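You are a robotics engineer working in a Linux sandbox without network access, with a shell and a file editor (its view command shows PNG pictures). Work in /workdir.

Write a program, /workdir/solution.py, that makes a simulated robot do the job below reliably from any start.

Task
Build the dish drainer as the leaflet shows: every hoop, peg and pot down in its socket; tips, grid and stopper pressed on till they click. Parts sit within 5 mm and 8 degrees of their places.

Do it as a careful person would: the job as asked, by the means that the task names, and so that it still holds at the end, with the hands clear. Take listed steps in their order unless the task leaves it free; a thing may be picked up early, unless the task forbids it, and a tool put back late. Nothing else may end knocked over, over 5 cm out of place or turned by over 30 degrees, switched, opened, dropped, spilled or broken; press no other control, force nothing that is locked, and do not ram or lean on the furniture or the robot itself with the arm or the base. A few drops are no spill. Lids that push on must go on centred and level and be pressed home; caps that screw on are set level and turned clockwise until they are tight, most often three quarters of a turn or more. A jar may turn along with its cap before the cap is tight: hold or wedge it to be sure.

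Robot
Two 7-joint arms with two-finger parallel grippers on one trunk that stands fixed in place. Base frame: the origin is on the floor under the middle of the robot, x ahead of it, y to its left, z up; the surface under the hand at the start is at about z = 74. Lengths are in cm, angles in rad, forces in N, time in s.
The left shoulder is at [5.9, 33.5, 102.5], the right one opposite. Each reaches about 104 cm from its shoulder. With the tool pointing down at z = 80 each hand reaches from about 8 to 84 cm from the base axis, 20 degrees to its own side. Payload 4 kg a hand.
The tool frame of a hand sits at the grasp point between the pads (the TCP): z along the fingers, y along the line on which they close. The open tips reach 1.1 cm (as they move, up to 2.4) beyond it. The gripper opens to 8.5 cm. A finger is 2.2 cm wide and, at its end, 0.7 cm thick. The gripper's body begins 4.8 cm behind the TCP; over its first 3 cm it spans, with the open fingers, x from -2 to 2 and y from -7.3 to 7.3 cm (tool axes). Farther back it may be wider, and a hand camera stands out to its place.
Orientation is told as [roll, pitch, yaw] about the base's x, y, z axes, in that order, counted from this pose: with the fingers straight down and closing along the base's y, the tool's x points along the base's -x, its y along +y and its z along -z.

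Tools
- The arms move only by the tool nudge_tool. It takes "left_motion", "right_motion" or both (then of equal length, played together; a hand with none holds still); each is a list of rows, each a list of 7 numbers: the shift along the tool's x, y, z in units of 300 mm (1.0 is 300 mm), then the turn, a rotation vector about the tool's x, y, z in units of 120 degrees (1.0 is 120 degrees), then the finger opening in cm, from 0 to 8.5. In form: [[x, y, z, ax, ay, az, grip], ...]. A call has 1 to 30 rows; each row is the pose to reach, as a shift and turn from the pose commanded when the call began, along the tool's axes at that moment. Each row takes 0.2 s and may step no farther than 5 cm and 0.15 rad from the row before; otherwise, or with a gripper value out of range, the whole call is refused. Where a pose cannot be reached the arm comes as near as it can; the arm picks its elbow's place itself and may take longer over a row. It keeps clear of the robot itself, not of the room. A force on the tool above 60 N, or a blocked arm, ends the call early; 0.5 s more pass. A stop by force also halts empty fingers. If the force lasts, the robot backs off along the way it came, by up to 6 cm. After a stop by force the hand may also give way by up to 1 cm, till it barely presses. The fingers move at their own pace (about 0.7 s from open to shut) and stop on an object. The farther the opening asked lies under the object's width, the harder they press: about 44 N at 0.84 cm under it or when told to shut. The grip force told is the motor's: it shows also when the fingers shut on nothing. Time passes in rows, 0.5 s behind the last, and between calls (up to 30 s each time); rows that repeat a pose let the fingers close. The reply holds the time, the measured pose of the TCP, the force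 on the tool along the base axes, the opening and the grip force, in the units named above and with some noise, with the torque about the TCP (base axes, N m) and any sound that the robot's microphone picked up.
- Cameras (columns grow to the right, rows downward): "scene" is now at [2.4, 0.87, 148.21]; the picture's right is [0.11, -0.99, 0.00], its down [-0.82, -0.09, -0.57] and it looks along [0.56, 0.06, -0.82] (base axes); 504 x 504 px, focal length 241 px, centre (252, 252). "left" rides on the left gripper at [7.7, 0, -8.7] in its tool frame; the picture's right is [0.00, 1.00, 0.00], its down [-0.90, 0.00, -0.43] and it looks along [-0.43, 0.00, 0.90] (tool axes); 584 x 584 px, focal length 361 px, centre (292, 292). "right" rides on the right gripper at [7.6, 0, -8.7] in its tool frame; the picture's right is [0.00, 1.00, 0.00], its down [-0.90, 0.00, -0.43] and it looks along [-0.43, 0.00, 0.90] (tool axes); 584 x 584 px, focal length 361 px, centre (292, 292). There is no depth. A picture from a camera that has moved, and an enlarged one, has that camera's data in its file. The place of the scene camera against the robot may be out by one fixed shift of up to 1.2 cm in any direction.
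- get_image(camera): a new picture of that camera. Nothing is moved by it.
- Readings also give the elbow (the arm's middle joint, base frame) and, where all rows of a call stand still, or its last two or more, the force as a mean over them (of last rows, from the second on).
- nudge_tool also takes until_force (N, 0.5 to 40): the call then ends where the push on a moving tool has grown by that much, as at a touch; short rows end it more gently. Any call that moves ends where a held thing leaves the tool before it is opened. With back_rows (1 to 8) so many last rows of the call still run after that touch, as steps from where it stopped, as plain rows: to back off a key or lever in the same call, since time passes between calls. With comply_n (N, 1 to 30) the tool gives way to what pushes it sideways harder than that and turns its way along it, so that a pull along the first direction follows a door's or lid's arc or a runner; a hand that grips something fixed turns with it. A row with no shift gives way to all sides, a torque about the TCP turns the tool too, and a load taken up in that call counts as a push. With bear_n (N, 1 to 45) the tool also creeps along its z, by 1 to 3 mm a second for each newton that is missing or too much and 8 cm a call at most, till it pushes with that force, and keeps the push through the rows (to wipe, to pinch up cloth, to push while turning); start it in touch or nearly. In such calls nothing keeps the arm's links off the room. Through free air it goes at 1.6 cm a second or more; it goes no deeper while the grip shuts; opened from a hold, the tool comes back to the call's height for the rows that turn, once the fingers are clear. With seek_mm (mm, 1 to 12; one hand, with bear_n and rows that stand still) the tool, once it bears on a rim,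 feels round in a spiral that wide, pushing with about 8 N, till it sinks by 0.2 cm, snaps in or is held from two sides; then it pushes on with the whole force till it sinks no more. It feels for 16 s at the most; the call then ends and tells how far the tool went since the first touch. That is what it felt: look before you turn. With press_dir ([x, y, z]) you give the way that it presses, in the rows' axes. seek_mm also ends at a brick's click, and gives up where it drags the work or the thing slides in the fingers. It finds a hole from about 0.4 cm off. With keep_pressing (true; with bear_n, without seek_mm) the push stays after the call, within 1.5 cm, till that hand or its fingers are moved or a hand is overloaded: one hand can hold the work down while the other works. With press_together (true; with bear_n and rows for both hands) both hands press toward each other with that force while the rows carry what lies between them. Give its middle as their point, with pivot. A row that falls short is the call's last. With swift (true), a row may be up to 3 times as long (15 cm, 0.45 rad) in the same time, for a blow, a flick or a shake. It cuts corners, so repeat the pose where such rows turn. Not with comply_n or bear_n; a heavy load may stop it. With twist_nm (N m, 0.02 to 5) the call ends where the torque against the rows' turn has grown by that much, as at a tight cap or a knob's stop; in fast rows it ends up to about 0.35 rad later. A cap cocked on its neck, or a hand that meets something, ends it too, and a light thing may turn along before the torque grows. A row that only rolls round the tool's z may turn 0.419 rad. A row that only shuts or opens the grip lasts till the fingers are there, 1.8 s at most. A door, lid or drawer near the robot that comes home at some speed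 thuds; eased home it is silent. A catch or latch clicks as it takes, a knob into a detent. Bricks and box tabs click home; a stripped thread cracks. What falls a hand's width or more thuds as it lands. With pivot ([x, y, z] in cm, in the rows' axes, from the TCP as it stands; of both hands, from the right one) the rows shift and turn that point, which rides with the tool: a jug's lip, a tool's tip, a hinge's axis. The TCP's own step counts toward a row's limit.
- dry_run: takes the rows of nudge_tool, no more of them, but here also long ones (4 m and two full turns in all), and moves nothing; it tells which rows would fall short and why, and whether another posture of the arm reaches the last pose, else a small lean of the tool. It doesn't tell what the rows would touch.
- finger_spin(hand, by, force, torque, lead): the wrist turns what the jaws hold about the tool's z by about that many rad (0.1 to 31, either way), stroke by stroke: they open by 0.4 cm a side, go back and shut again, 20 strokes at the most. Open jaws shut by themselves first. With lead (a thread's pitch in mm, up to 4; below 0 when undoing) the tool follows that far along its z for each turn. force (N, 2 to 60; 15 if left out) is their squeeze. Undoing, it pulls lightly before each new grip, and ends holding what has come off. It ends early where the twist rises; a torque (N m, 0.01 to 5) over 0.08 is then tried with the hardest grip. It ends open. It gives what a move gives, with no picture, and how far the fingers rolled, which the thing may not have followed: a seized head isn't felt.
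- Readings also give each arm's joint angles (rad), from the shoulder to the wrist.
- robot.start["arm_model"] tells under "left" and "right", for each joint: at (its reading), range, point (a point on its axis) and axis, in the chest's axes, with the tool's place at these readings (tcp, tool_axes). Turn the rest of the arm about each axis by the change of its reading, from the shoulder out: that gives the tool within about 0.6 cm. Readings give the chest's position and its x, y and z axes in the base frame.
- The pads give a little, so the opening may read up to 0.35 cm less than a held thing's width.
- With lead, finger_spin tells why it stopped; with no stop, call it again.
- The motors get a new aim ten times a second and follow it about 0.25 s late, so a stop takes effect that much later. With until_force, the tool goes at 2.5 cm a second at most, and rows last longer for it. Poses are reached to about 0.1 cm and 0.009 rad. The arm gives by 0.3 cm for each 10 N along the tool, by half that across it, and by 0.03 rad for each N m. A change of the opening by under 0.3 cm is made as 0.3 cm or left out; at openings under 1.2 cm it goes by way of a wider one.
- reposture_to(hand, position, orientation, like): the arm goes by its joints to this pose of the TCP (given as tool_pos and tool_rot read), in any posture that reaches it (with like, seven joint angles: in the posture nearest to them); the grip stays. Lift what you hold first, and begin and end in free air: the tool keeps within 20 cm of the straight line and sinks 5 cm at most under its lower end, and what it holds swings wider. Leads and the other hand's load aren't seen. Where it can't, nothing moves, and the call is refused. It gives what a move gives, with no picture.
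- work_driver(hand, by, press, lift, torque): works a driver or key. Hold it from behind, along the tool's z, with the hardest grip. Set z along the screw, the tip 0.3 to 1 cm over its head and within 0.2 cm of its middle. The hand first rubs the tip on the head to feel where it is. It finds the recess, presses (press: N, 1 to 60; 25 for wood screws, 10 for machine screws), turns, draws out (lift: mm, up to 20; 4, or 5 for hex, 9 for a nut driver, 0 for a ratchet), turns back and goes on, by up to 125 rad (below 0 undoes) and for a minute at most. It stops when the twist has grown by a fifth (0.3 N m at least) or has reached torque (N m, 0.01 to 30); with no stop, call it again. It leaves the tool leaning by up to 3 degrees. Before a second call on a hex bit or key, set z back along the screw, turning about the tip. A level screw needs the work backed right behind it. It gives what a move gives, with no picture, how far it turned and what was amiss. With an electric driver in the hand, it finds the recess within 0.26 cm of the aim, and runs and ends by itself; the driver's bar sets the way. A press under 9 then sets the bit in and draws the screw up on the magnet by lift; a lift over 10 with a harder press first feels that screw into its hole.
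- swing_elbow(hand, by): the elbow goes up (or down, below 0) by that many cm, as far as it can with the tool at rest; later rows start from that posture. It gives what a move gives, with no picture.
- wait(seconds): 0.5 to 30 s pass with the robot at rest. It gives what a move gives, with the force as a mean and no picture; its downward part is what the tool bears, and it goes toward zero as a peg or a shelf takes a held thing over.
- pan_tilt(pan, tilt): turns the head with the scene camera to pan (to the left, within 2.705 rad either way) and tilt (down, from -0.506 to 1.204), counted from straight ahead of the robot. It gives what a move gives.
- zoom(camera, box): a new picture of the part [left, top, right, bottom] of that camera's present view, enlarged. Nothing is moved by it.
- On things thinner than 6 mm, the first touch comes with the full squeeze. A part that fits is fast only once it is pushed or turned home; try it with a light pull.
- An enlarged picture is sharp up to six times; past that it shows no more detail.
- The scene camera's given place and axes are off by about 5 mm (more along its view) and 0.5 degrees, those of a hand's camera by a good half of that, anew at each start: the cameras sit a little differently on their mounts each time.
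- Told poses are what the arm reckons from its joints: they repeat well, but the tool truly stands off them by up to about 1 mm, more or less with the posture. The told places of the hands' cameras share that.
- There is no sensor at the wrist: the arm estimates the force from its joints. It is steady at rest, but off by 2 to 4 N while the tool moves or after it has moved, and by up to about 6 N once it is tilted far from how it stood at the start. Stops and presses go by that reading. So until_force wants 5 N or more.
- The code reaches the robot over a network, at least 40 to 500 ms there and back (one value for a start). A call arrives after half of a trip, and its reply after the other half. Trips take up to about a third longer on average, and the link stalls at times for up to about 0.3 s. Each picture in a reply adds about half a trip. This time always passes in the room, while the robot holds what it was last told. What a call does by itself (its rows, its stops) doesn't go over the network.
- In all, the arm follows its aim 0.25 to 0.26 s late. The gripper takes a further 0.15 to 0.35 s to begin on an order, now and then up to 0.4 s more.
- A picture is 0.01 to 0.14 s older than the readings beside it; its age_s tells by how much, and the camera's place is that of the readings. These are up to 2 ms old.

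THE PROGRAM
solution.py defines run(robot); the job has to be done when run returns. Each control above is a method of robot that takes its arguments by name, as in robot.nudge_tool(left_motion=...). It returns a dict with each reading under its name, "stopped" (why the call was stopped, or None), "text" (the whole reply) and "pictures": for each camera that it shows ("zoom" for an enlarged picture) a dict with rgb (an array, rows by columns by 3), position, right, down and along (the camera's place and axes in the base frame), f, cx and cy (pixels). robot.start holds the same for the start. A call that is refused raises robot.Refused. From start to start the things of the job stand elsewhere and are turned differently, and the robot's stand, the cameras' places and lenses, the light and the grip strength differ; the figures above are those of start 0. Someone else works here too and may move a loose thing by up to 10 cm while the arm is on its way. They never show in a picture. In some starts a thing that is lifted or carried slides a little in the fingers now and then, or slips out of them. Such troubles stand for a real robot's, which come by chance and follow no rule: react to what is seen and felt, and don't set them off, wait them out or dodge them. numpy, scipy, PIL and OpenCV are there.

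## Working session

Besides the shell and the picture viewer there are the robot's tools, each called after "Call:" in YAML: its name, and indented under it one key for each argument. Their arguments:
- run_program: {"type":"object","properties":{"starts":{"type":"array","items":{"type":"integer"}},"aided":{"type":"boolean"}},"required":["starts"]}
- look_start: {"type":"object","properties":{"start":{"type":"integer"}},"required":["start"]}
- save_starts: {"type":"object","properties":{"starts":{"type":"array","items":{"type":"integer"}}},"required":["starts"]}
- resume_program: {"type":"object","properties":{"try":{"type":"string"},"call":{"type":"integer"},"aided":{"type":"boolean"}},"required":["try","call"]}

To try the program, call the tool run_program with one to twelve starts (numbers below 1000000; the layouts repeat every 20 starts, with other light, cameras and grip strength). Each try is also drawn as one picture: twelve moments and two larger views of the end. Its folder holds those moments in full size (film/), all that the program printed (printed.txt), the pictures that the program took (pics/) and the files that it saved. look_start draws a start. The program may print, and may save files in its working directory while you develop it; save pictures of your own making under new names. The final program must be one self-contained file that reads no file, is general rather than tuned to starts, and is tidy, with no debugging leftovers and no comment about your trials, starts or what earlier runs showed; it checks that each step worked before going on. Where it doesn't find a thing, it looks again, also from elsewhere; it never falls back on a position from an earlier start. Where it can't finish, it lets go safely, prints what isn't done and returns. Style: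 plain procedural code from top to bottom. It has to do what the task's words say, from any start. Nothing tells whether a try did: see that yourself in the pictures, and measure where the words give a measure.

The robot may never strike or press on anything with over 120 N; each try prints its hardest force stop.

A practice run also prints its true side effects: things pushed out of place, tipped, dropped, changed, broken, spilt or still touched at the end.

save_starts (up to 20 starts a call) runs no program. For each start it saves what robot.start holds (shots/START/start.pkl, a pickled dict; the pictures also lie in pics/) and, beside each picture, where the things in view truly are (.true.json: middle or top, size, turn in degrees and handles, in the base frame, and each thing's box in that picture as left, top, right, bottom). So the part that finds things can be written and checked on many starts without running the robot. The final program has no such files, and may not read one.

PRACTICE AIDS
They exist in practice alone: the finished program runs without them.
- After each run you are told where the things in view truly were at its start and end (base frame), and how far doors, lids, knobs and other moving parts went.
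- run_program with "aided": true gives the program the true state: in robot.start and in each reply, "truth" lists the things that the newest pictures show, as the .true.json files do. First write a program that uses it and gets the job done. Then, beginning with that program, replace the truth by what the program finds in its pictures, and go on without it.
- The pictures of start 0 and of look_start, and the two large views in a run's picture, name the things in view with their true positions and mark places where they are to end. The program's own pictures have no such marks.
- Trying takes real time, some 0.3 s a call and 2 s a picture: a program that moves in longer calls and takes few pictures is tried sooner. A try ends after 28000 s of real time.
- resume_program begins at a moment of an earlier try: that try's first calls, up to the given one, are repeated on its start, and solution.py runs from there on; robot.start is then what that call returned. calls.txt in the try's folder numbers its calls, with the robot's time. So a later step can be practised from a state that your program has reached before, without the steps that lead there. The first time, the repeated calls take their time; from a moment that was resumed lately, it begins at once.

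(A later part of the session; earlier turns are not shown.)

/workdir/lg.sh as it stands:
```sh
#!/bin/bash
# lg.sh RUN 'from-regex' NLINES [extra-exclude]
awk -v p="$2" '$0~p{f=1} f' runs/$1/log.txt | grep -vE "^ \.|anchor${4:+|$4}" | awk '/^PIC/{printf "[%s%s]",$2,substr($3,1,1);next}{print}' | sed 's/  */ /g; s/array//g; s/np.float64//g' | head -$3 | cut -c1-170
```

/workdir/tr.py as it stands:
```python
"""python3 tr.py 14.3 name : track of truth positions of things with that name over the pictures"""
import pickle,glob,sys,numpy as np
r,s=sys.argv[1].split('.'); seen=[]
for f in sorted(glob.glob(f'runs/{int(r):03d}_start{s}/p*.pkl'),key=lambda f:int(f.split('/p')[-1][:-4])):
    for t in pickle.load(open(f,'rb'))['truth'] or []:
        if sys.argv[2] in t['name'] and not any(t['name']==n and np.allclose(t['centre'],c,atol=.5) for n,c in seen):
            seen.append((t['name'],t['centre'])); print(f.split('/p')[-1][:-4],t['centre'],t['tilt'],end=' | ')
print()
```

Call:
run_program:
  starts: [111,112,113,114,115,116,117,118,119,130,122]
  aided: true

```text
start 111: the program ran to its end; ended at 812 s after 519 calls; force stops 0; side effects: none; picture: runs/028_start111/film.png
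truly, at the start (base frame, cm): drainer base middle [42.9, 2.1, 75.3], turned -91.0 degrees; tall hoop middle [31.6, 42.8, 80.6], turned -94.0 degrees; tall hoop middle [46.5, 41.7, 80.6], turned -94.0 degrees; tall hoop middle [31.0, 35.3, 80.6], turned -94.0 degrees; low hoop middle [45.9, 34.2, 78.9], turned -94.0 degrees; low hoop middle [30.4, 27.8, 78.9], turned -94.0 degrees; low hoop middle [45.4, 26.7, 78.9], turned -94.0 degrees; glass peg middle [27.0, -29.5, 80.2], turned -90.0 degrees; glass peg middle [33.2, -29.5, 80.2], turned -90.0 degrees; glass peg middle [39.4, -29.5, 80.2], turned -90.0 degrees; cutlery pot middle [47.7, -31.4, 79.7], turned -93.0 degrees; brush pot middle [53.3, -22.0, 78.1], turned 81.0 degrees; peg tip middle [41.3, -18.2, 75.7], turned 179.0 degrees; peg tip middle [38.6, -34.8, 75.7], turned 154.0 degrees; peg tip middle [50.3, -42.4, 75.3], turned 133.0 degrees; cutlery grid middle [29.8, -38.1, 75.4], turned -78.0 degrees
truly, at the end (base frame, cm): drainer base middle [42.9, 2.1, 75.3], turned -91.0 degrees; tall hoop middle [47.1, 8.8, 80.5], turned -91.0 degrees; tall hoop middle [47.1, 12.3, 80.5], turned -91.0 degrees; tall hoop middle [47.1, 15.8, 80.5], turned -91.0 degrees; low hoop middle [46.9, -1.7, 78.8], turned -91.0 degrees; low hoop middle [47.0, 1.8, 78.8], turned -91.0 degrees; low hoop middle [47.0, 5.3, 78.8], turned -91.0 degrees; glass peg middle [35.1, -0.3, 80.1], turned -69.0 degrees; glass peg middle [35.3, 14.6, 80.1], turned -171.0 degrees; glass peg middle [35.2, 7.2, 80.1], turned -30.0 degrees; cutlery pot middle [49.5, -9.7, 79.6], turned -62.0 degrees; brush pot middle [41.5, -9.5, 78.0], turned 91.0 degrees; peg tip middle [35.3, 14.7, 85.6], turned -150.0 degrees; peg tip middle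 [35.2, 7.2, 85.6], turned -144.0 degrees; peg tip middle [35.1, -0.3, 85.6], turned -98.0 degrees; cutlery grid middle [49.5, -9.7, 84.3], turned -27.0 degrees

start 112: the program ran to its end; ended at 799 s after 522 calls; force stops 0; side effects: none; picture: runs/028_start112/film.png
truly, at the start (base frame, cm): drainer base middle [52.6, 2.3, 75.3], turned -93.0 degrees; tall hoop middle [40.6, 42.7, 80.6], turned -89.0 degrees; tall hoop middle [55.6, 42.9, 80.6], turned -89.0 degrees; tall hoop middle [40.7, 35.2, 80.6], turned -89.0 degrees; low hoop middle [55.7, 35.4, 78.9], turned -89.0 degrees; low hoop middle [40.8, 27.7, 78.9], turned -89.0 degrees; low hoop middle [55.8, 27.9, 78.9], turned -89.0 degrees; glass peg middle [37.0, -29.5, 80.2], turned -90.0 degrees; glass peg middle [43.2, -29.5, 80.2], turned -90.0 degrees; glass peg middle [49.4, -29.5, 80.2], turned -90.0 degrees; cutlery pot middle [66.7, -35.5, 79.3], turned -104.0 degrees; brush pot middle [31.0, -27.6, 77.8], turned -97.0 degrees; peg tip middle [62.7, -41.4, 75.7], turned -92.0 degrees; peg tip middle [29.0, -36.8, 75.0], turned 51.0 degrees; peg tip middle [44.4, -19.9, 75.7], turned 115.0 degrees; cutlery grid middle [55.5, -35.7, 75.4], turned 107.0 degrees
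truly, at the end (base frame, cm): drainer base middle [52.6, 2.3, 75.3], turned -93.0 degrees; tall hoop middle [57.0, 8.9, 80.5], turned -93.0 degrees; tall hoop middle [57.2, 12.3, 80.5], turned -94.0 degrees; tall hoop middle [57.4, 15.9, 80.5], turned -93.0 degrees; low hoop middle [56.4, -1.6, 78.8], turned -93.0 degrees; low hoop middle [56.6, 1.9, 78.8], turned -93.0 degrees; low hoop middle [56.8, 5.4, 78.8], turned -93.0 degrees; glass peg middle [44.6, 0.2, 80.1], turned -61.0 degrees; glass peg middle [45.5, 15.2, 80.1], turned -38.0 degrees; glass peg middle [45.1, 7.7, 80.1], turned -50.0 degrees; cutlery pot middle [58.8, -9.8, 79.6], turned -75.0 degrees; brush pot middle [50.9, -9.3, 78.0], turned -2.0 degrees; peg tip middle [44.6, 0.2, 85.6], turned -34.0 degrees; peg tip middle [45.1, 7.7, 85.6], turned -89.0 degrees; peg tip middle [45.5, 15.2, 85.6], turned 156.0 degrees; cutlery grid middle [58.8, -9.8, 84.3], turned 130.0 degrees

start 113: the program ran to its end; ended at 686 s after 453 calls; force stops 0; side effects: none; picture: runs/028_start113/film.png
truly, at the start (base frame, cm): drainer base middle [57.6, 10.2, 75.3], turned -91.0 degrees; tall hoop middle [45.2, 50.1, 80.6], turned -84.0 degrees; tall hoop middle [60.1, 51.7, 80.6], turned -84.0 degrees; tall hoop middle [46.1, 42.6, 80.6], turned -84.0 degrees; low hoop middle [61.0, 44.3, 78.9], turned -84.0 degrees; low hoop middle [46.9, 35.1, 78.9], turned -84.0 degrees; low hoop middle [61.8, 36.8, 78.9], turned -84.0 degrees; glass peg middle [40.7, -26.1, 80.2], turned -87.0 degrees; glass peg middle [46.9, -25.8, 80.2], turned -87.0 degrees; glass peg middle [53.1, -25.5, 80.2], turned -87.0 degrees; cutlery pot middle [65.6, -29.7, 79.7], turned 160.0 degrees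; brush pot middle [69.6, -21.0, 77.8], turned 124.0 degrees; peg tip middle [39.5, -10.3, 74.9], turned -7.0 degrees; peg tip middle [37.9, -20.8, 75.7], turned 68.0 degrees; peg tip middle [37.2, -32.8, 75.7], turned 35.0 degrees; cutlery grid middle [50.6, -36.9, 75.4], turned -158.0 degrees
truly, at the end (base frame, cm): drainer base middle [57.7, 10.2, 75.3], turned -90.0 degrees; tall hoop middle [61.8, 17.0, 80.5], turned -90.0 degrees; tall hoop middle [61.8, 20.5, 80.5], turned -91.0 degrees; tall hoop middle [61.8, 24.0, 80.5], turned -90.0 degrees; low hoop middle [61.7, 6.5, 78.8], turned -90.0 degrees; low hoop middle [61.7, 10.0, 78.8], turned -91.0 degrees; low hoop middle [61.7, 13.5, 78.8], turned -91.0 degrees; glass peg middle [49.8, 7.7, 80.1], turned -59.0 degrees; glass peg middle [49.9, 15.3, 80.1], turned -50.0 degrees; glass peg middle [49.9, 22.8, 80.1], turned -47.0 degrees; cutlery pot middle [64.4, -1.5, 79.6], turned -174.0 degrees; brush pot middle [56.5, -1.5, 78.0], turned 137.0 degrees; peg tip middle [49.9, 22.8, 85.6], turned 28.0 degrees; peg tip middle [49.9, 15.3, 85.6], turned 16.0 degrees; peg tip middle [49.8, 7.7, 85.6], turned 73.0 degrees; cutlery grid middle [64.4, -1.5, 84.3], turned -82.0 degrees

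start 114: the program ran to its end; ended at 902 s after 528 calls; force stops 0; side effects: none; picture: runs/028_start114/film.png
truly, at the start (base frame, cm): drainer base middle [43.9, 12.9, 75.3], turned -91.0 degrees; tall hoop middle [37.2, 52.4, 80.6], turned -93.0 degrees; tall hoop middle [52.2, 51.5, 80.6], turned -93.0 degrees; tall hoop middle [36.7, 44.9, 80.6], turned -93.0 degrees; low hoop middle [51.7, 44.0, 78.9], turned -93.0 degrees; low hoop middle [36.3, 37.4, 78.9], turned -93.0 degrees; low hoop middle [51.3, 36.5, 78.9], turned -93.0 degrees; glass peg middle [32.0, -19.5, 80.2], turned -90.0 degrees; glass peg middle [38.2, -19.5, 80.2], turned -90.0 degrees; glass peg middle [44.4, -19.5, 80.2], turned -90.0 degrees; cutlery pot middle [61.6, -25.9, 79.3], turned 72.0 degrees; brush pot middle [58.2, -12.4, 78.1], turned 70.0 degrees; peg tip middle [26.4, -30.1, 75.3], turned 84.0 degrees; peg tip middle [28.4, -7.8, 75.7], turned -157.0 degrees; peg tip middle [52.9, -4.8, 75.0], turned 41.0 degrees; cutlery grid middle [43.0, -32.2, 75.2], turned -54.0 degrees
truly, at the end (base frame, cm): drainer base middle [43.9, 12.9, 75.3], turned -91.0 degrees; tall hoop middle [48.0, 19.7, 80.5], turned -91.0 degrees; tall hoop middle [48.1, 23.1, 80.5], turned -91.0 degrees; tall hoop middle [48.1, 26.7, 80.5], turned -91.0 degrees; low hoop middle [47.9, 9.1, 78.8], turned -91.0 degrees; low hoop middle [48.0, 12.7, 78.8], turned -91.0 degrees; low hoop middle [48.0, 16.2, 78.8], turned -91.0 degrees; glass peg middle [36.2, 18.0, 80.1], turned -73.0 degrees; glass peg middle [36.3, 25.5, 80.1], turned -55.0 degrees; glass peg middle [36.1, 10.5, 80.1], turned -49.0 degrees; cutlery pot middle [50.6, 1.1, 79.6], turned 101.0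 degrees; brush pot middle [42.5, 1.3, 78.0], turned 58.0 degrees; peg tip middle [36.1, 10.5, 85.6], turned -164.0 degrees; peg tip middle [36.3, 25.5, 85.6], turned -155.0 degrees; peg tip middle [36.2, 18.0, 85.6], turned -153.0 degrees; cutlery grid middle [50.6, 1.1, 84.3], turned -11.0 degrees

start 115: the program ran to its end; ended at 651 s after 421 calls; force stops 0; side effects: none; picture: runs/028_start115/film.png
truly, at the start (base frame, cm): drainer base middle [43.0, 2.2, 75.3], turned 8.0 degrees; tall hoop middle [36.8, 41.2, 80.6], turned -93.0 degrees; tall hoop middle [51.8, 40.2, 80.6], turned -93.0 degrees; tall hoop middle [36.4, 33.7, 80.6], turned -93.0 degrees; low hoop middle [51.3, 32.8, 78.9], turned -93.0 degrees; low hoop middle [35.9, 26.2, 78.9], turned -93.0 degrees; low hoop middle [50.9, 25.3, 78.9], turned -93.0 degrees; glass peg middle [32.9, -26.3, 80.2], turned -89.0 degrees; glass peg middle [39.1, -26.2, 80.2], turned -89.0 degrees; glass peg middle [45.3, -26.1, 80.2], turned -89.0 degrees; cutlery pot middle [58.4, -30.2, 79.7], turned -69.0 degrees; brush pot middle [57.0, -17.4, 78.1], turned -103.0 degrees; peg tip middle [32.0, -29.8, 75.7], turned 94.0 degrees; peg tip middle [36.1, -22.5, 75.7], turned 170.0 degrees; peg tip middle [49.9, -21.6, 75.7], turned 25.0 degrees; cutlery grid middle [46.0, -34.1, 75.4], turned -89.0 degrees
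truly, at the end (base frame, cm): drainer base middle [43.0, 2.2, 75.3], turned 8.0 degrees; tall hoop middle [32.3, 4.8, 80.5], turned -172.0 degrees; tall hoop middle [35.7, 5.3, 80.5], turned -172.0 degrees; tall hoop middle [28.8, 4.3, 80.5], turned -173.0 degrees; low hoop middle [46.2, 6.7, 78.8], turned -172.0 degrees; low hoop middle [39.2, 5.8, 78.8], turned -172.0 degrees; low hoop middle [42.7, 6.2, 78.8], turned -172.0 degrees; glass peg middle [31.6, -7.2, 80.1], turned -141.0 degrees; glass peg middle [39.0, -6.2, 80.1], turned -57.0 degrees; glass peg middle [46.5, -5.2, 80.1], turned -68.0 degrees; cutlery pot middle [53.6, 10.5, 79.6], turned -14.0 degrees; brush pot middle [54.7, 2.7, 78.0], turned -38.0 degrees; peg tip middle [46.5, -5.2, 85.6], turned 127.0 degrees; peg tip middle [31.6, -7.2, 85.6], turned -164.0 degrees; peg tip middle [39.0, -6.2, 85.6], turned 47.0 degrees; cutlery grid middle [53.6, 10.5, 84.3], turned -46.0 degrees

start 116: the program ran to its end; ended at 754 s after 499 calls; force stops 0; side effects: none; picture: runs/028_start116/film.png
truly, at the start (base frame, cm): drainer base middle [57.7, 5.5, 75.3], turned -92.0 degrees; tall hoop middle [56.0, 45.0, 80.6], turned -85.0 degrees; tall hoop middle [70.9, 46.3, 80.6], turned -85.0 degrees; tall hoop middle [56.6, 37.6, 80.6], turned -85.0 degrees; low hoop middle [71.6, 38.9, 78.9], turned -85.0 degrees; low hoop middle [57.3, 30.1, 78.9], turned -85.0 degrees; low hoop middle [72.2, 31.4, 78.9], turned -85.0 degrees; glass peg middle [45.5, -30.8, 80.2], turned -88.0 degrees; glass peg middle [51.7, -30.6, 80.2], turned -88.0 degrees; glass peg middle [57.9, -30.4, 80.2], turned -88.0 degrees; cutlery pot middle [72.2, -33.6, 79.7], turned 101.0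 degrees; brush pot middle [68.0, -24.6, 78.1], turned -88.0 degrees; peg tip middle [48.1, -20.8, 75.7], turned 74.0 degrees; peg tip middle [53.8, -40.6, 75.7], turned -42.0 degrees; peg tip middle [76.9, -41.3, 74.9], turned -144.0 degrees; cutlery grid middle [45.3, -42.2, 75.4], turned -147.0 degrees
truly, at the end (base frame, cm): drainer base middle [57.7, 5.4, 75.3], turned -92.0 degrees; tall hoop middle [62.0, 15.6, 80.5], turned -92.0 degrees; tall hoop middle [61.9, 12.3, 80.5], turned -92.0 degrees; tall hoop middle [62.2, 19.1, 80.5], turned -92.0 degrees; low hoop middle [61.6, 1.6, 78.8], turned -92.0 degrees; low hoop middle [61.8, 8.6, 78.8], turned -92.0 degrees; low hoop middle [61.7, 5.1, 78.8], turned -92.0 degrees; glass peg middle [50.1, 10.6, 80.1], turned -40.0 degrees; glass peg middle [50.3, 18.2, 80.1], turned -24.0 degrees; glass peg middle [49.8, 3.1, 80.1], turned -57.0 degrees; cutlery pot middle [64.2, -6.5, 79.6], turned 118.0 degrees; brush pot middle [56.1, -6.3, 78.0], turned -64.0 degrees; peg tip middle [50.3, 18.2, 85.6], turned 51.0 degrees; peg tip middle [50.1, 10.6, 85.6], turned 20.0 degrees; peg tip middle [49.8, 3.2, 85.6], turned 119.0 degrees; cutlery grid middle [64.2, -6.5, 84.3], turned -137.0 degrees

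start 117: the program ran to its end; ended at 719 s after 514 calls; force stops 0; side effects: none; picture: runs/028_start117/film.png
truly, at the start (base frame, cm): drainer base middle [49.6, 0.7, 75.3], turned -95.0 degrees; tall hoop middle [40.8, 43.0, 80.6], turned -89.0 degrees; tall hoop middle [55.8, 43.2, 80.6], turned -89.0 degrees; tall hoop middle [40.9, 35.5, 80.6], turned -89.0 degrees; low hoop middle [55.9, 35.7, 78.9], turned -89.0 degrees; low hoop middle [41.0, 28.0, 78.9], turned -89.0 degrees; low hoop middle [56.0, 28.2, 78.9], turned -89.0 degrees; glass peg middle [36.0, -34.3, 80.2], turned -86.0 degrees; glass peg middle [42.2, -33.9, 80.2], turned -86.0 degrees; glass peg middle [48.3, -33.5, 80.2], turned -86.0 degrees; cutlery pot middle [58.9, -26.0, 79.7], turned 64.0 degrees; brush pot middle [42.3, -27.6, 78.1], turned 9.0 degrees; peg tip middle [32.6, -25.6, 75.7], turned -66.0 degrees; peg tip middle [41.5, -18.7, 74.9], turned -37.0 degrees; peg tip middle [60.0, -33.0, 75.7], turned 81.0 degrees; cutlery grid middle [46.7, -40.3, 75.4], turned -10.0 degrees
truly, at the end (base frame, cm): drainer base middle [49.7, 0.7, 75.3], turned -95.0 degrees; tall hoop middle [54.3, 7.0, 80.5], turned -95.0 degrees; tall hoop middle [54.6, 10.6, 80.5], turned -95.0 degrees; tall hoop middle [55.0, 14.0, 80.5], turned -95.0 degrees; low hoop middle [53.3, -3.4, 78.8], turned -96.0 degrees; low hoop middle [53.6, 0.1, 78.8], turned -95.0 degrees; low hoop middle [54.0, 3.5, 78.8], turned -95.0 degrees; glass peg middle [41.6, -1.1, 80.1], turned -100.0 degrees; glass peg middle [42.4, 6.3, 80.1], turned -22.0 degrees; glass peg middle [43.0, 13.8, 80.1], turned -33.0 degrees; cutlery pot middle [55.3, -11.7, 79.6], turned 55.0 degrees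; brush pot middle [47.4, -10.8, 78.0], turned 53.0 degrees; peg tip middle [42.4, 6.3, 85.6], turned -81.0 degrees; peg tip middle [43.0, 13.8, 85.6], turned 71.0 degrees; peg tip middle [41.6, -1.1, 85.6], turned 116.0 degrees; cutlery grid middle [55.3, -11.7, 84.3], turned 29.0 degrees

start 118: the program ran to its end; ended at 860 s after 522 calls; force stops 0; side effects: none; picture: runs/028_start118/film.png
truly, at the start (base frame, cm): drainer base middle [59.4, 3.9, 75.3], turned 100.0 degrees; tall hoop middle [52.1, 45.6, 80.6], turned -92.0 degrees; tall hoop middle [67.0, 45.2, 80.6], turned -92.0 degrees; tall hoop middle [51.8, 38.1, 80.6], turned -92.0 degrees; low hoop middle [66.8, 37.7, 78.9], turned -92.0 degrees; low hoop middle [51.6, 30.6, 78.9], turned -92.0 degrees; low hoop middle [66.6, 30.2, 78.9], turned -92.0 degrees; glass peg middle [47.0, -29.5, 80.2], turned -90.0 degrees; glass peg middle [53.2, -29.5, 80.2], turned -90.0 degrees; glass peg middle [59.4, -29.5, 80.2], turned -90.0 degrees; cutlery pot middle [60.6, -37.3, 79.7], turned 171.0 degrees; brush pot middle [72.2, -24.4, 78.1], turned -90.0 degrees; peg tip middle [41.3, -20.1, 74.9], turned 53.0 degrees; peg tip middle [41.5, -35.9, 75.3], turned 17.0 degrees; peg tip middle [53.1, -26.1, 75.7], turned 165.0 degrees; cutlery grid middle [48.5, -39.0, 75.4], turned 34.0 degrees
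truly, at the end (base frame, cm): drainer base middle [59.4, 3.9, 75.3], turned 100.0 degrees; tall hoop middle [57.2, -6.9, 80.5], turned -80.0 degrees; tall hoop middle [56.6, -3.5, 80.5], turned -80.0 degrees; tall hoop middle [57.8, -10.4, 80.5], turned -80.0 degrees; low hoop middle [54.9, 6.9, 78.8], turned -80.0 degrees; low hoop middle [56.1, 0.0, 78.8], turned -80.0 degrees; low hoop middle [55.5, 3.5, 78.8], turned -80.0 degrees; glass peg middle [66.7, 7.6, 80.1], turned -105.0 degrees; glass peg middle [67.9, 0.2, 80.1], turned -73.0 degrees; glass peg middle [69.2, -7.1, 80.1], turned -75.0 degrees; cutlery pot middle [50.7, 14.3, 79.6], turned -85.0 degrees; brush pot middle [58.6, 15.7, 78.0], turned -68.0 degrees; peg tip middle [67.9, 0.2, 85.6], turned 106.0 degrees; peg tip middle [66.7, 7.6, 85.6], turned 171.0 degrees; peg tip middle [69.2, -7.1, 85.6], turned 148.0 degrees; cutlery grid middle [50.7, 14.3, 84.3], turned 86.0 degrees

start 119: the program ran to its end; ended at 738 s after 478 calls; force stops 0; side effects: none; picture: runs/028_start119/film.png
truly, at the start (base frame, cm): drainer base middle [42.8, 5.7, 75.3], turned -1.0 degrees; tall hoop middle [36.2, 46.1, 80.6], turned -94.0 degrees; tall hoop middle [51.1, 45.0, 80.6], turned -94.0 degrees; tall hoop middle [35.6, 38.6, 80.6], turned -94.0 degrees; low hoop middle [50.6, 37.5, 78.9], turned -94.0 degrees; low hoop middle [35.1, 31.1, 78.9], turned -94.0 degrees; low hoop middle [50.1, 30.0, 78.9], turned -94.0 degrees; glass peg middle [30.8, -27.3, 80.2], turned -91.0 degrees; glass peg middle [37.0, -27.4, 80.2], turned -91.0 degrees; glass peg middle [43.2, -27.6, 80.2], turned -91.0 degrees; cutlery pot middle [53.8, -36.2, 79.7], turned 37.0 degrees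; brush pot middle [35.6, -35.8, 78.1], turned 82.0 degrees; peg tip middle [47.1, -24.7, 75.7], turned 139.0 degrees; peg tip middle [51.8, -21.7, 75.7], turned -148.0 degrees; peg tip middle [26.5, -11.9, 74.9], turned -178.0 degrees; cutlery grid middle [43.6, -35.6, 75.4], turned -91.0 degrees
truly, at the end (base frame, cm): drainer base middle [42.8, 5.7, 75.3], turned -1.0 degrees; tall hoop middle [32.6, 9.9, 80.5], turned 179.0 degrees; tall hoop middle [36.1, 9.9, 80.5], turned 179.0 degrees; tall hoop middle [29.1, 10.0, 80.5], turned 179.0 degrees; low hoop middle [46.6, 9.7, 78.8], turned 179.0 degrees; low hoop middle [39.6, 9.8, 78.8], turned 179.0 degrees; low hoop middle [43.1, 9.7, 78.8], turned 179.0 degrees; glass peg middle [30.2, -1.9, 80.1], turned -176.0 degrees; glass peg middle [37.7, -2.0, 80.1], turned -58.0 degrees; glass peg middle [45.1, -2.1, 80.1], turned -63.0 degrees; cutlery pot middle [54.6, 12.4, 79.6], turned 112.0 degrees; brush pot middle [54.5, 4.4, 78.0], turned 15.0 degrees; peg tip middle [45.1, -2.1, 85.6], turned 166.0 degrees; peg tip middle [37.7, -2.0, 85.6], turned -114.0 degrees; peg tip middle [30.2, -1.9, 85.6], turned 132.0 degrees; cutlery grid middle [54.6, 12.4, 84.3], turned -66.0 degrees

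start 130: the program ran to its end; ended at 1705 s after 1141 calls; force stops 0; side effects: drainer grid is still touched; picture: runs/028_start130/film.png
truly, at the start (base frame, cm): drainer base middle [52.8, -1.7, 75.3], turned -90.0 degrees; tall hoop middle [46.0, 36.0, 80.6], turned -90.0 degrees; tall hoop middle [61.0, 36.0, 80.6], turned -90.0 degrees; tall hoop middle [46.0, 28.5, 80.6], turned -90.0 degrees; low hoop middle [61.0, 28.5, 78.9], turned -90.0 degrees; low hoop middle [46.0, 21.0, 78.9], turned -90.0 degrees; low hoop middle [61.0, 21.0, 78.9], turned -90.0 degrees; glass peg middle [42.0, -34.5, 80.2], turned -90.0 degrees; glass peg middle [48.2, -34.5, 80.2], turned -90.0 degrees; glass peg middle [54.4, -34.5, 80.2], turned -90.0 degrees; cutlery pot middle [71.8, -38.7, 79.3], turned -101.0 degrees; brush pot middle [67.7, -30.1, 78.1], turned -54.0 degrees; peg tip middle [58.5, -30.2, 75.7], turned -163.0 degrees; peg tip middle [56.9, -22.9, 75.7], turned 2.0 degrees; peg tip middle [51.2, -19.3, 74.9], turned -164.0 degrees; cutlery grid middle [53.6, -44.8, 75.4], turned -164.0 degrees
truly, at the end (base frame, cm): drainer base middle [52.8, -1.7, 75.3], turned -90.0 degrees; tall hoop middle [56.8, 5.1, 80.5], turned -90.0 degrees; tall hoop middle [56.8, 8.6, 80.5], turned -90.0 degrees; tall hoop middle [56.8, 12.1, 80.5], turned -90.0 degrees; low hoop middle [56.9, -5.4, 78.8], turned -90.0 degrees; low hoop middle [56.9, -1.9, 78.8], turned -90.0 degrees; low hoop middle [56.9, 1.6, 78.8], turned -90.0 degrees; glass peg middle [45.0, 10.7, 80.1], turned -51.0 degrees; glass peg middle [45.0, 3.2, 80.1], turned -49.0 degrees; glass peg middle [45.0, -4.3, 80.1], turned -47.0 degrees; cutlery pot middle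 [59.7, -13.4, 79.6], turned -77.0 degrees; brush pot middle [51.7, -13.5, 78.0], turned -35.0 degrees; peg tip middle [45.0, -4.3, 85.6], turned -130.0 degrees; peg tip middle [45.0, 3.2, 85.6], turned 29.0 degrees; peg tip middle [45.0, 10.7, 85.6], turned -133.0 degrees; cutlery grid middle [59.9, -13.3, 86.7], turned 76.0 degrees

start 122: the program ran to its end; ended at 825 s after 539 calls; force stops 0; side effects: none; picture: runs/028_start122/film.png
truly, at the start (base frame, cm): drainer base middle [36.3, 1.0, 75.3], turned -177.0 degrees; tall hoop middle [31.2, 45.5, 80.6], turned -93.0 degrees; tall hoop middle [46.1, 44.8, 80.6], turned -93.0 degrees; tall hoop middle [30.8, 38.0, 80.6], turned -93.0 degrees; low hoop middle [45.8, 37.3, 78.9], turned -93.0 degrees; low hoop middle [30.4, 30.5, 78.9], turned -93.0 degrees; low hoop middle [45.4, 29.8, 78.9], turned -93.0 degrees; glass peg middle [27.6, -28.0, 80.2], turned -96.0 degrees; glass peg middle [33.8, -28.6, 80.2], turned -96.0 degrees; glass peg middle [40.0, -29.3, 80.2], turned -96.0 degrees; cutlery pot middle [56.2, -42.0, 79.3], turned 165.0 degrees; brush pot middle [35.3, -17.1, 78.1], turned 87.0 degrees; peg tip middle [22.6, -23.3, 75.3], turned -126.0 degrees; peg tip middle [34.0, -25.1, 75.7], turned 84.0 degrees; peg tip middle [44.2, -29.6, 75.7], turned 158.0 degrees; cutlery grid middle [54.3, -30.1, 75.4], turned 20.0 degrees
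truly, at the end (base frame, cm): drainer base middle [36.4, 1.0, 75.3], turned -177.0 degrees; tall hoop middle [43.4, -2.8, 80.5], turned -178.0 degrees; tall hoop middle [46.9, -2.6, 80.5], turned -178.0 degrees; tall hoop middle [50.4, -2.4, 80.5], turned -178.0 degrees; low hoop middle [32.9, -3.2, 78.8], turned -178.0 degrees; low hoop middle [36.4, -3.0, 78.8], turned -177.0 degrees; low hoop middle [39.9, -2.8, 78.8], turned -178.0 degrees; glass peg middle [33.6, 8.6, 80.1], turned -101.0 degrees; glass peg middle [41.1, 9.0, 80.1], turned -171.0 degrees; glass peg middle [48.6, 9.3, 80.1], turned -59.0 degrees; cutlery pot middle [25.1, -6.3, 79.6], turned -41.0 degrees; brush pot middle [24.8, 1.7, 78.0], turned 78.0 degrees; peg tip middle [41.1, 9.0, 85.6], turned -23.0 degrees; peg tip middle [48.6, 9.3, 85.6], turned -2.0 degrees; peg tip middle [33.6, 8.6, 85.6], turned -150.0 degrees; cutlery grid middle [25.1, -6.3, 84.3], turned 76.0 degrees
```

```bash
cd /workdir; python3 sm.py 028 | sed -E 's/( h){3,}/ hhh/g; s/(NOWAY SHOVE\? ){2,}/NOWAY-SHOVE?xN /g' | cut -c1-520
```

```text
028_start111 OK 811.3 174 pictures 
    tip2: LOST[ 59 -32 78] h det i
028_start112 OK 797.9 163 pictures 
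    tip0: MISS h i | tip1: det det i | gri0: i noclick prT | bru0: dry i
028_start113 OK 685.4 138 pictures 
    gri0: i noclick prT
028_start114 OK 900.1 165 pictures 
    tip1: det det i | tip2: det MISS h i
028_start115 OK 649.7 136 pictures 
    
028_start116 OK 753.5 148 pictures 
    tal0: MOVED drying board [64.1 38.2 75.2] [arr i | tip2: det det det i
028_start117 OK 718.2 153 pictures 
    tip0: det det det dry det i | cut0: LOST[ 55 -11 83]
028_start118 OK 858.8 152 pictures 
    sto0: det det i | tal0: dry i | tip1: dry det i | tip2: det i
028_start119 OK 737.2 154 pictures 
    low0: SND LOST[38 24 81] h det i
028_start122 OK 823.7 159 pictures 
    sto0: det det dry dry MISS i | tip0: MISS i | tip1: det i
028_start130 BAD [(('grid', 0), [0.3, 0.1, 2.4], 179)] unclicked [] 1704.2 297 pictures 
    tip0: det det dry det i | tip2: LOST[ 52 -20 79] h i | gri0: LOST[ 56 -31 79] h dry det i i noclick prF prF prF h STR STR i i i i i i i i i i i i i i i i i i i i i i i i i i i i | bru0: MISS MISS dry SHOVE MOVED brush pot [ 75.3 -30.   77.3] [arr i STR
```

```bash
cd /workdir; ./lg.sh 028_start130 "== .'grid', 0. 0" 44 'fit |elbow|in place' | cut -c1-200; python3 tr.py 28.130 'cutlery grid' | cut -c1-500
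```

```text
== ('grid', 0) 0 719.0
[144r][145r][146s]examined grid [0.82, 0.81] [ 53.48 -44.9 75.4 ] 0 T [-0.12 -0.1 -0. ] tilt 0/0
way ('right', False, 1.6, 'lean', ([0., 0.]), 'to', 0)
[147r]before grasp grid [ 0.02 0.04 -0.01] 0.82 1.0 T [-0.11 -0.06 -0.01] tilt 0/0
LOST grid [ 56.09 -31.81 79.02]
== ('grid', 0) 1 743.0
hunt grid [ 56.09 -31.81 79.02]
[148s][149s][150s][151s][152s][153s][154s][155s][156s][157s]base [0.1, 0.21] 1
[158r][159r][160s]examined grid [0.52, 0.53, 0.53, 0.74, 0.74] [ 55.46 -34.66 75.83] 166 T [-0.14 -0.16 -0.27] tilt 166/14
 dry run: left hand would fall short: row 6, 7, 8, 9, 10, 11, 12, 13 (row 6: joint 7 at its end (1 is at the shoulder); short by 0.3 cm and 0.105 rad; another posture of 
way ('right', True, 8.9, 'lean', ([46., 65.]), 'to', 55)
[161r]before grasp grid [ 0.36 -0.08 0.01] 0.91 1.0 T [ 0.21 -0.24 -0.26] tilt 165/14
== ('grid', 0) 2 802.1
[162r][163r][164s]examined grid [0.04, 0.84] [ 42.22 -64.08 74.61] 0 T [-13.38 -29.58 -1.49] tilt 0/14
[165r][166r][167s]examined grid [0.83, 0.83] [ 42.23 -64.02 74.6 ] 0 T [-13.37 -29.52 -1.5 ] tilt 0/14
way ('right', False, 1.6, 'lean', ([0., 0.]), 'to', 0)
[168r]before grasp grid [-0.01 -0.04 -0. ] 0.76 1.0 T [-13.39 -29.56 -1.5 ] tilt 0/14
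[169s][170r] carrier [0.85 0.6 ] T [-0.06 -0.07 -0. ] tilt 1/0
 held grid [0.8, 0.79, 0.73] [ 0.16 0.1 -0.09] 0.01 T [ 0.07 -0. -0.12] tilt 1/180
 correction [ 0.21 -0.06 0.11] 0.01
 inserted grid left 0.77
[171s][172r] carrier [0.84 0.64] T [-0.14 -0.13 -0. ] tilt 1/0
 held grid [0.82, 0.79, 0.73] [ 0.03 0.06 -0.02] 0.03 T [ 0.04 -0.01 -0.13] tilt 1/179
 correction [0.07 0.09 0.02] 0.006
 inserted grid left 0.7
 clicked False 0.54
== ('grid', 0) 3 884.1
[173s][174r]checked ('grid', 0) 0.66 2.0 rise 0.68 T [ 0.11 0.07 -0.15] tilt 2/180
 pressed grid False 0.36
== ('grid', 0) 4 900.0
[175s][176r] askew? grid 0.3 T [ 1.77 -0.53 -2.32] tilt 11/178
checked ('grid', 0) 0.59 1.41 rise 2.86 T [-0.05 -0.06 -0.06] tilt 1/178
 pressed grid False 0.2
== ('grid', 0) 5 929.8
[177s][178r]checked ('grid', 0) 0.7 1.36 rise 2.65 T [ 0.05 0.09 -0.07] tilt 2/180
 pressed grid False 0.17
== ('grid', 0) 6 959.0
[179s][180r]checked ('grid', 0) 0.68 1.35 rise 2.67 T [ 0.04 0.08 -0.06] tilt 1/180
== ('brush pot', 0) 0 959.0
[181r][182r][183s]examined brush pot [0.8, 0.81] [ 67.65 -30.18 78.07] 0 T [-0.05 -0.08 -0.03] tilt 0/0
way ('right', False, 0.1, 'lean', ([0., 0.]), 'to', 0)
[184r]before grasp brush pot [-0.04 -0. -0.01] 0.74 1.0 T [-0.07 -0.08 -0.03] tilt 0/0
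missed brush pot 2.3300420288154413 6.4
== ('brush pot', 0) 1 981.9
001 [53.6, -44.8, 75.4] 0 | 148 [55.6, -34.5, 76.1] 14 | 169 [59.4, -13.5, 86.6] 180 | 173 [59.4, -13.7, 85.1] 180 | 175 [59.7, -13.5, 87.2] 178 | 181 [64.4, -35.4, 94.0] 162 | 182 [62.3, -23.1, 92.4] 146 | 184 [67.6, -30.3, 89.5] 179 | 189 [67.9, -30.0, 82.0] 180 | 200 [80.9, -29.7, 74.6] 180 | 276 [44.1, -70.1, 74.6] 180 | 
```

```bash
cd /workdir && ls && wc -l src/*.py
```

```text
bd.sh
build.sh
drop.py
e1.py
e2.py
e3.py
e4.py
e5.py
e6.py
ed.py
exp.py
exp2.py
final.py
fk.py
lg.sh
log.txt
mock.py
mont.py
mv.py
obs.pkl
off.py
ov.py
pics
resume.py
runs
shots
sm.py
solution.py
src
start0
survey_exp.py
t1.py
t10.py
t11.py
t12.py
t13.py
t14.py
t15.py
t16.py
t17.py
t18.py
t19.py
t2.py
t20.py
t21.py
t22.py
t23.py
t24.py
t25.py
t26.py
t27.py
t28.py
t29.py
t3.py
t4.py
t5.py
t6.py
t7.py
t8.py
t9.py
tr.py
truth.py
v
x1.py
x2.py
xhead.py
xlib.py
    92 src/debug.py
    72 src/head.py
   607 src/job.py
   126 src/motion.py
   440 src/parts.py
   587 src/plan.py
   195 src/shapes.py
   203 src/sight.py
  2322 total
```

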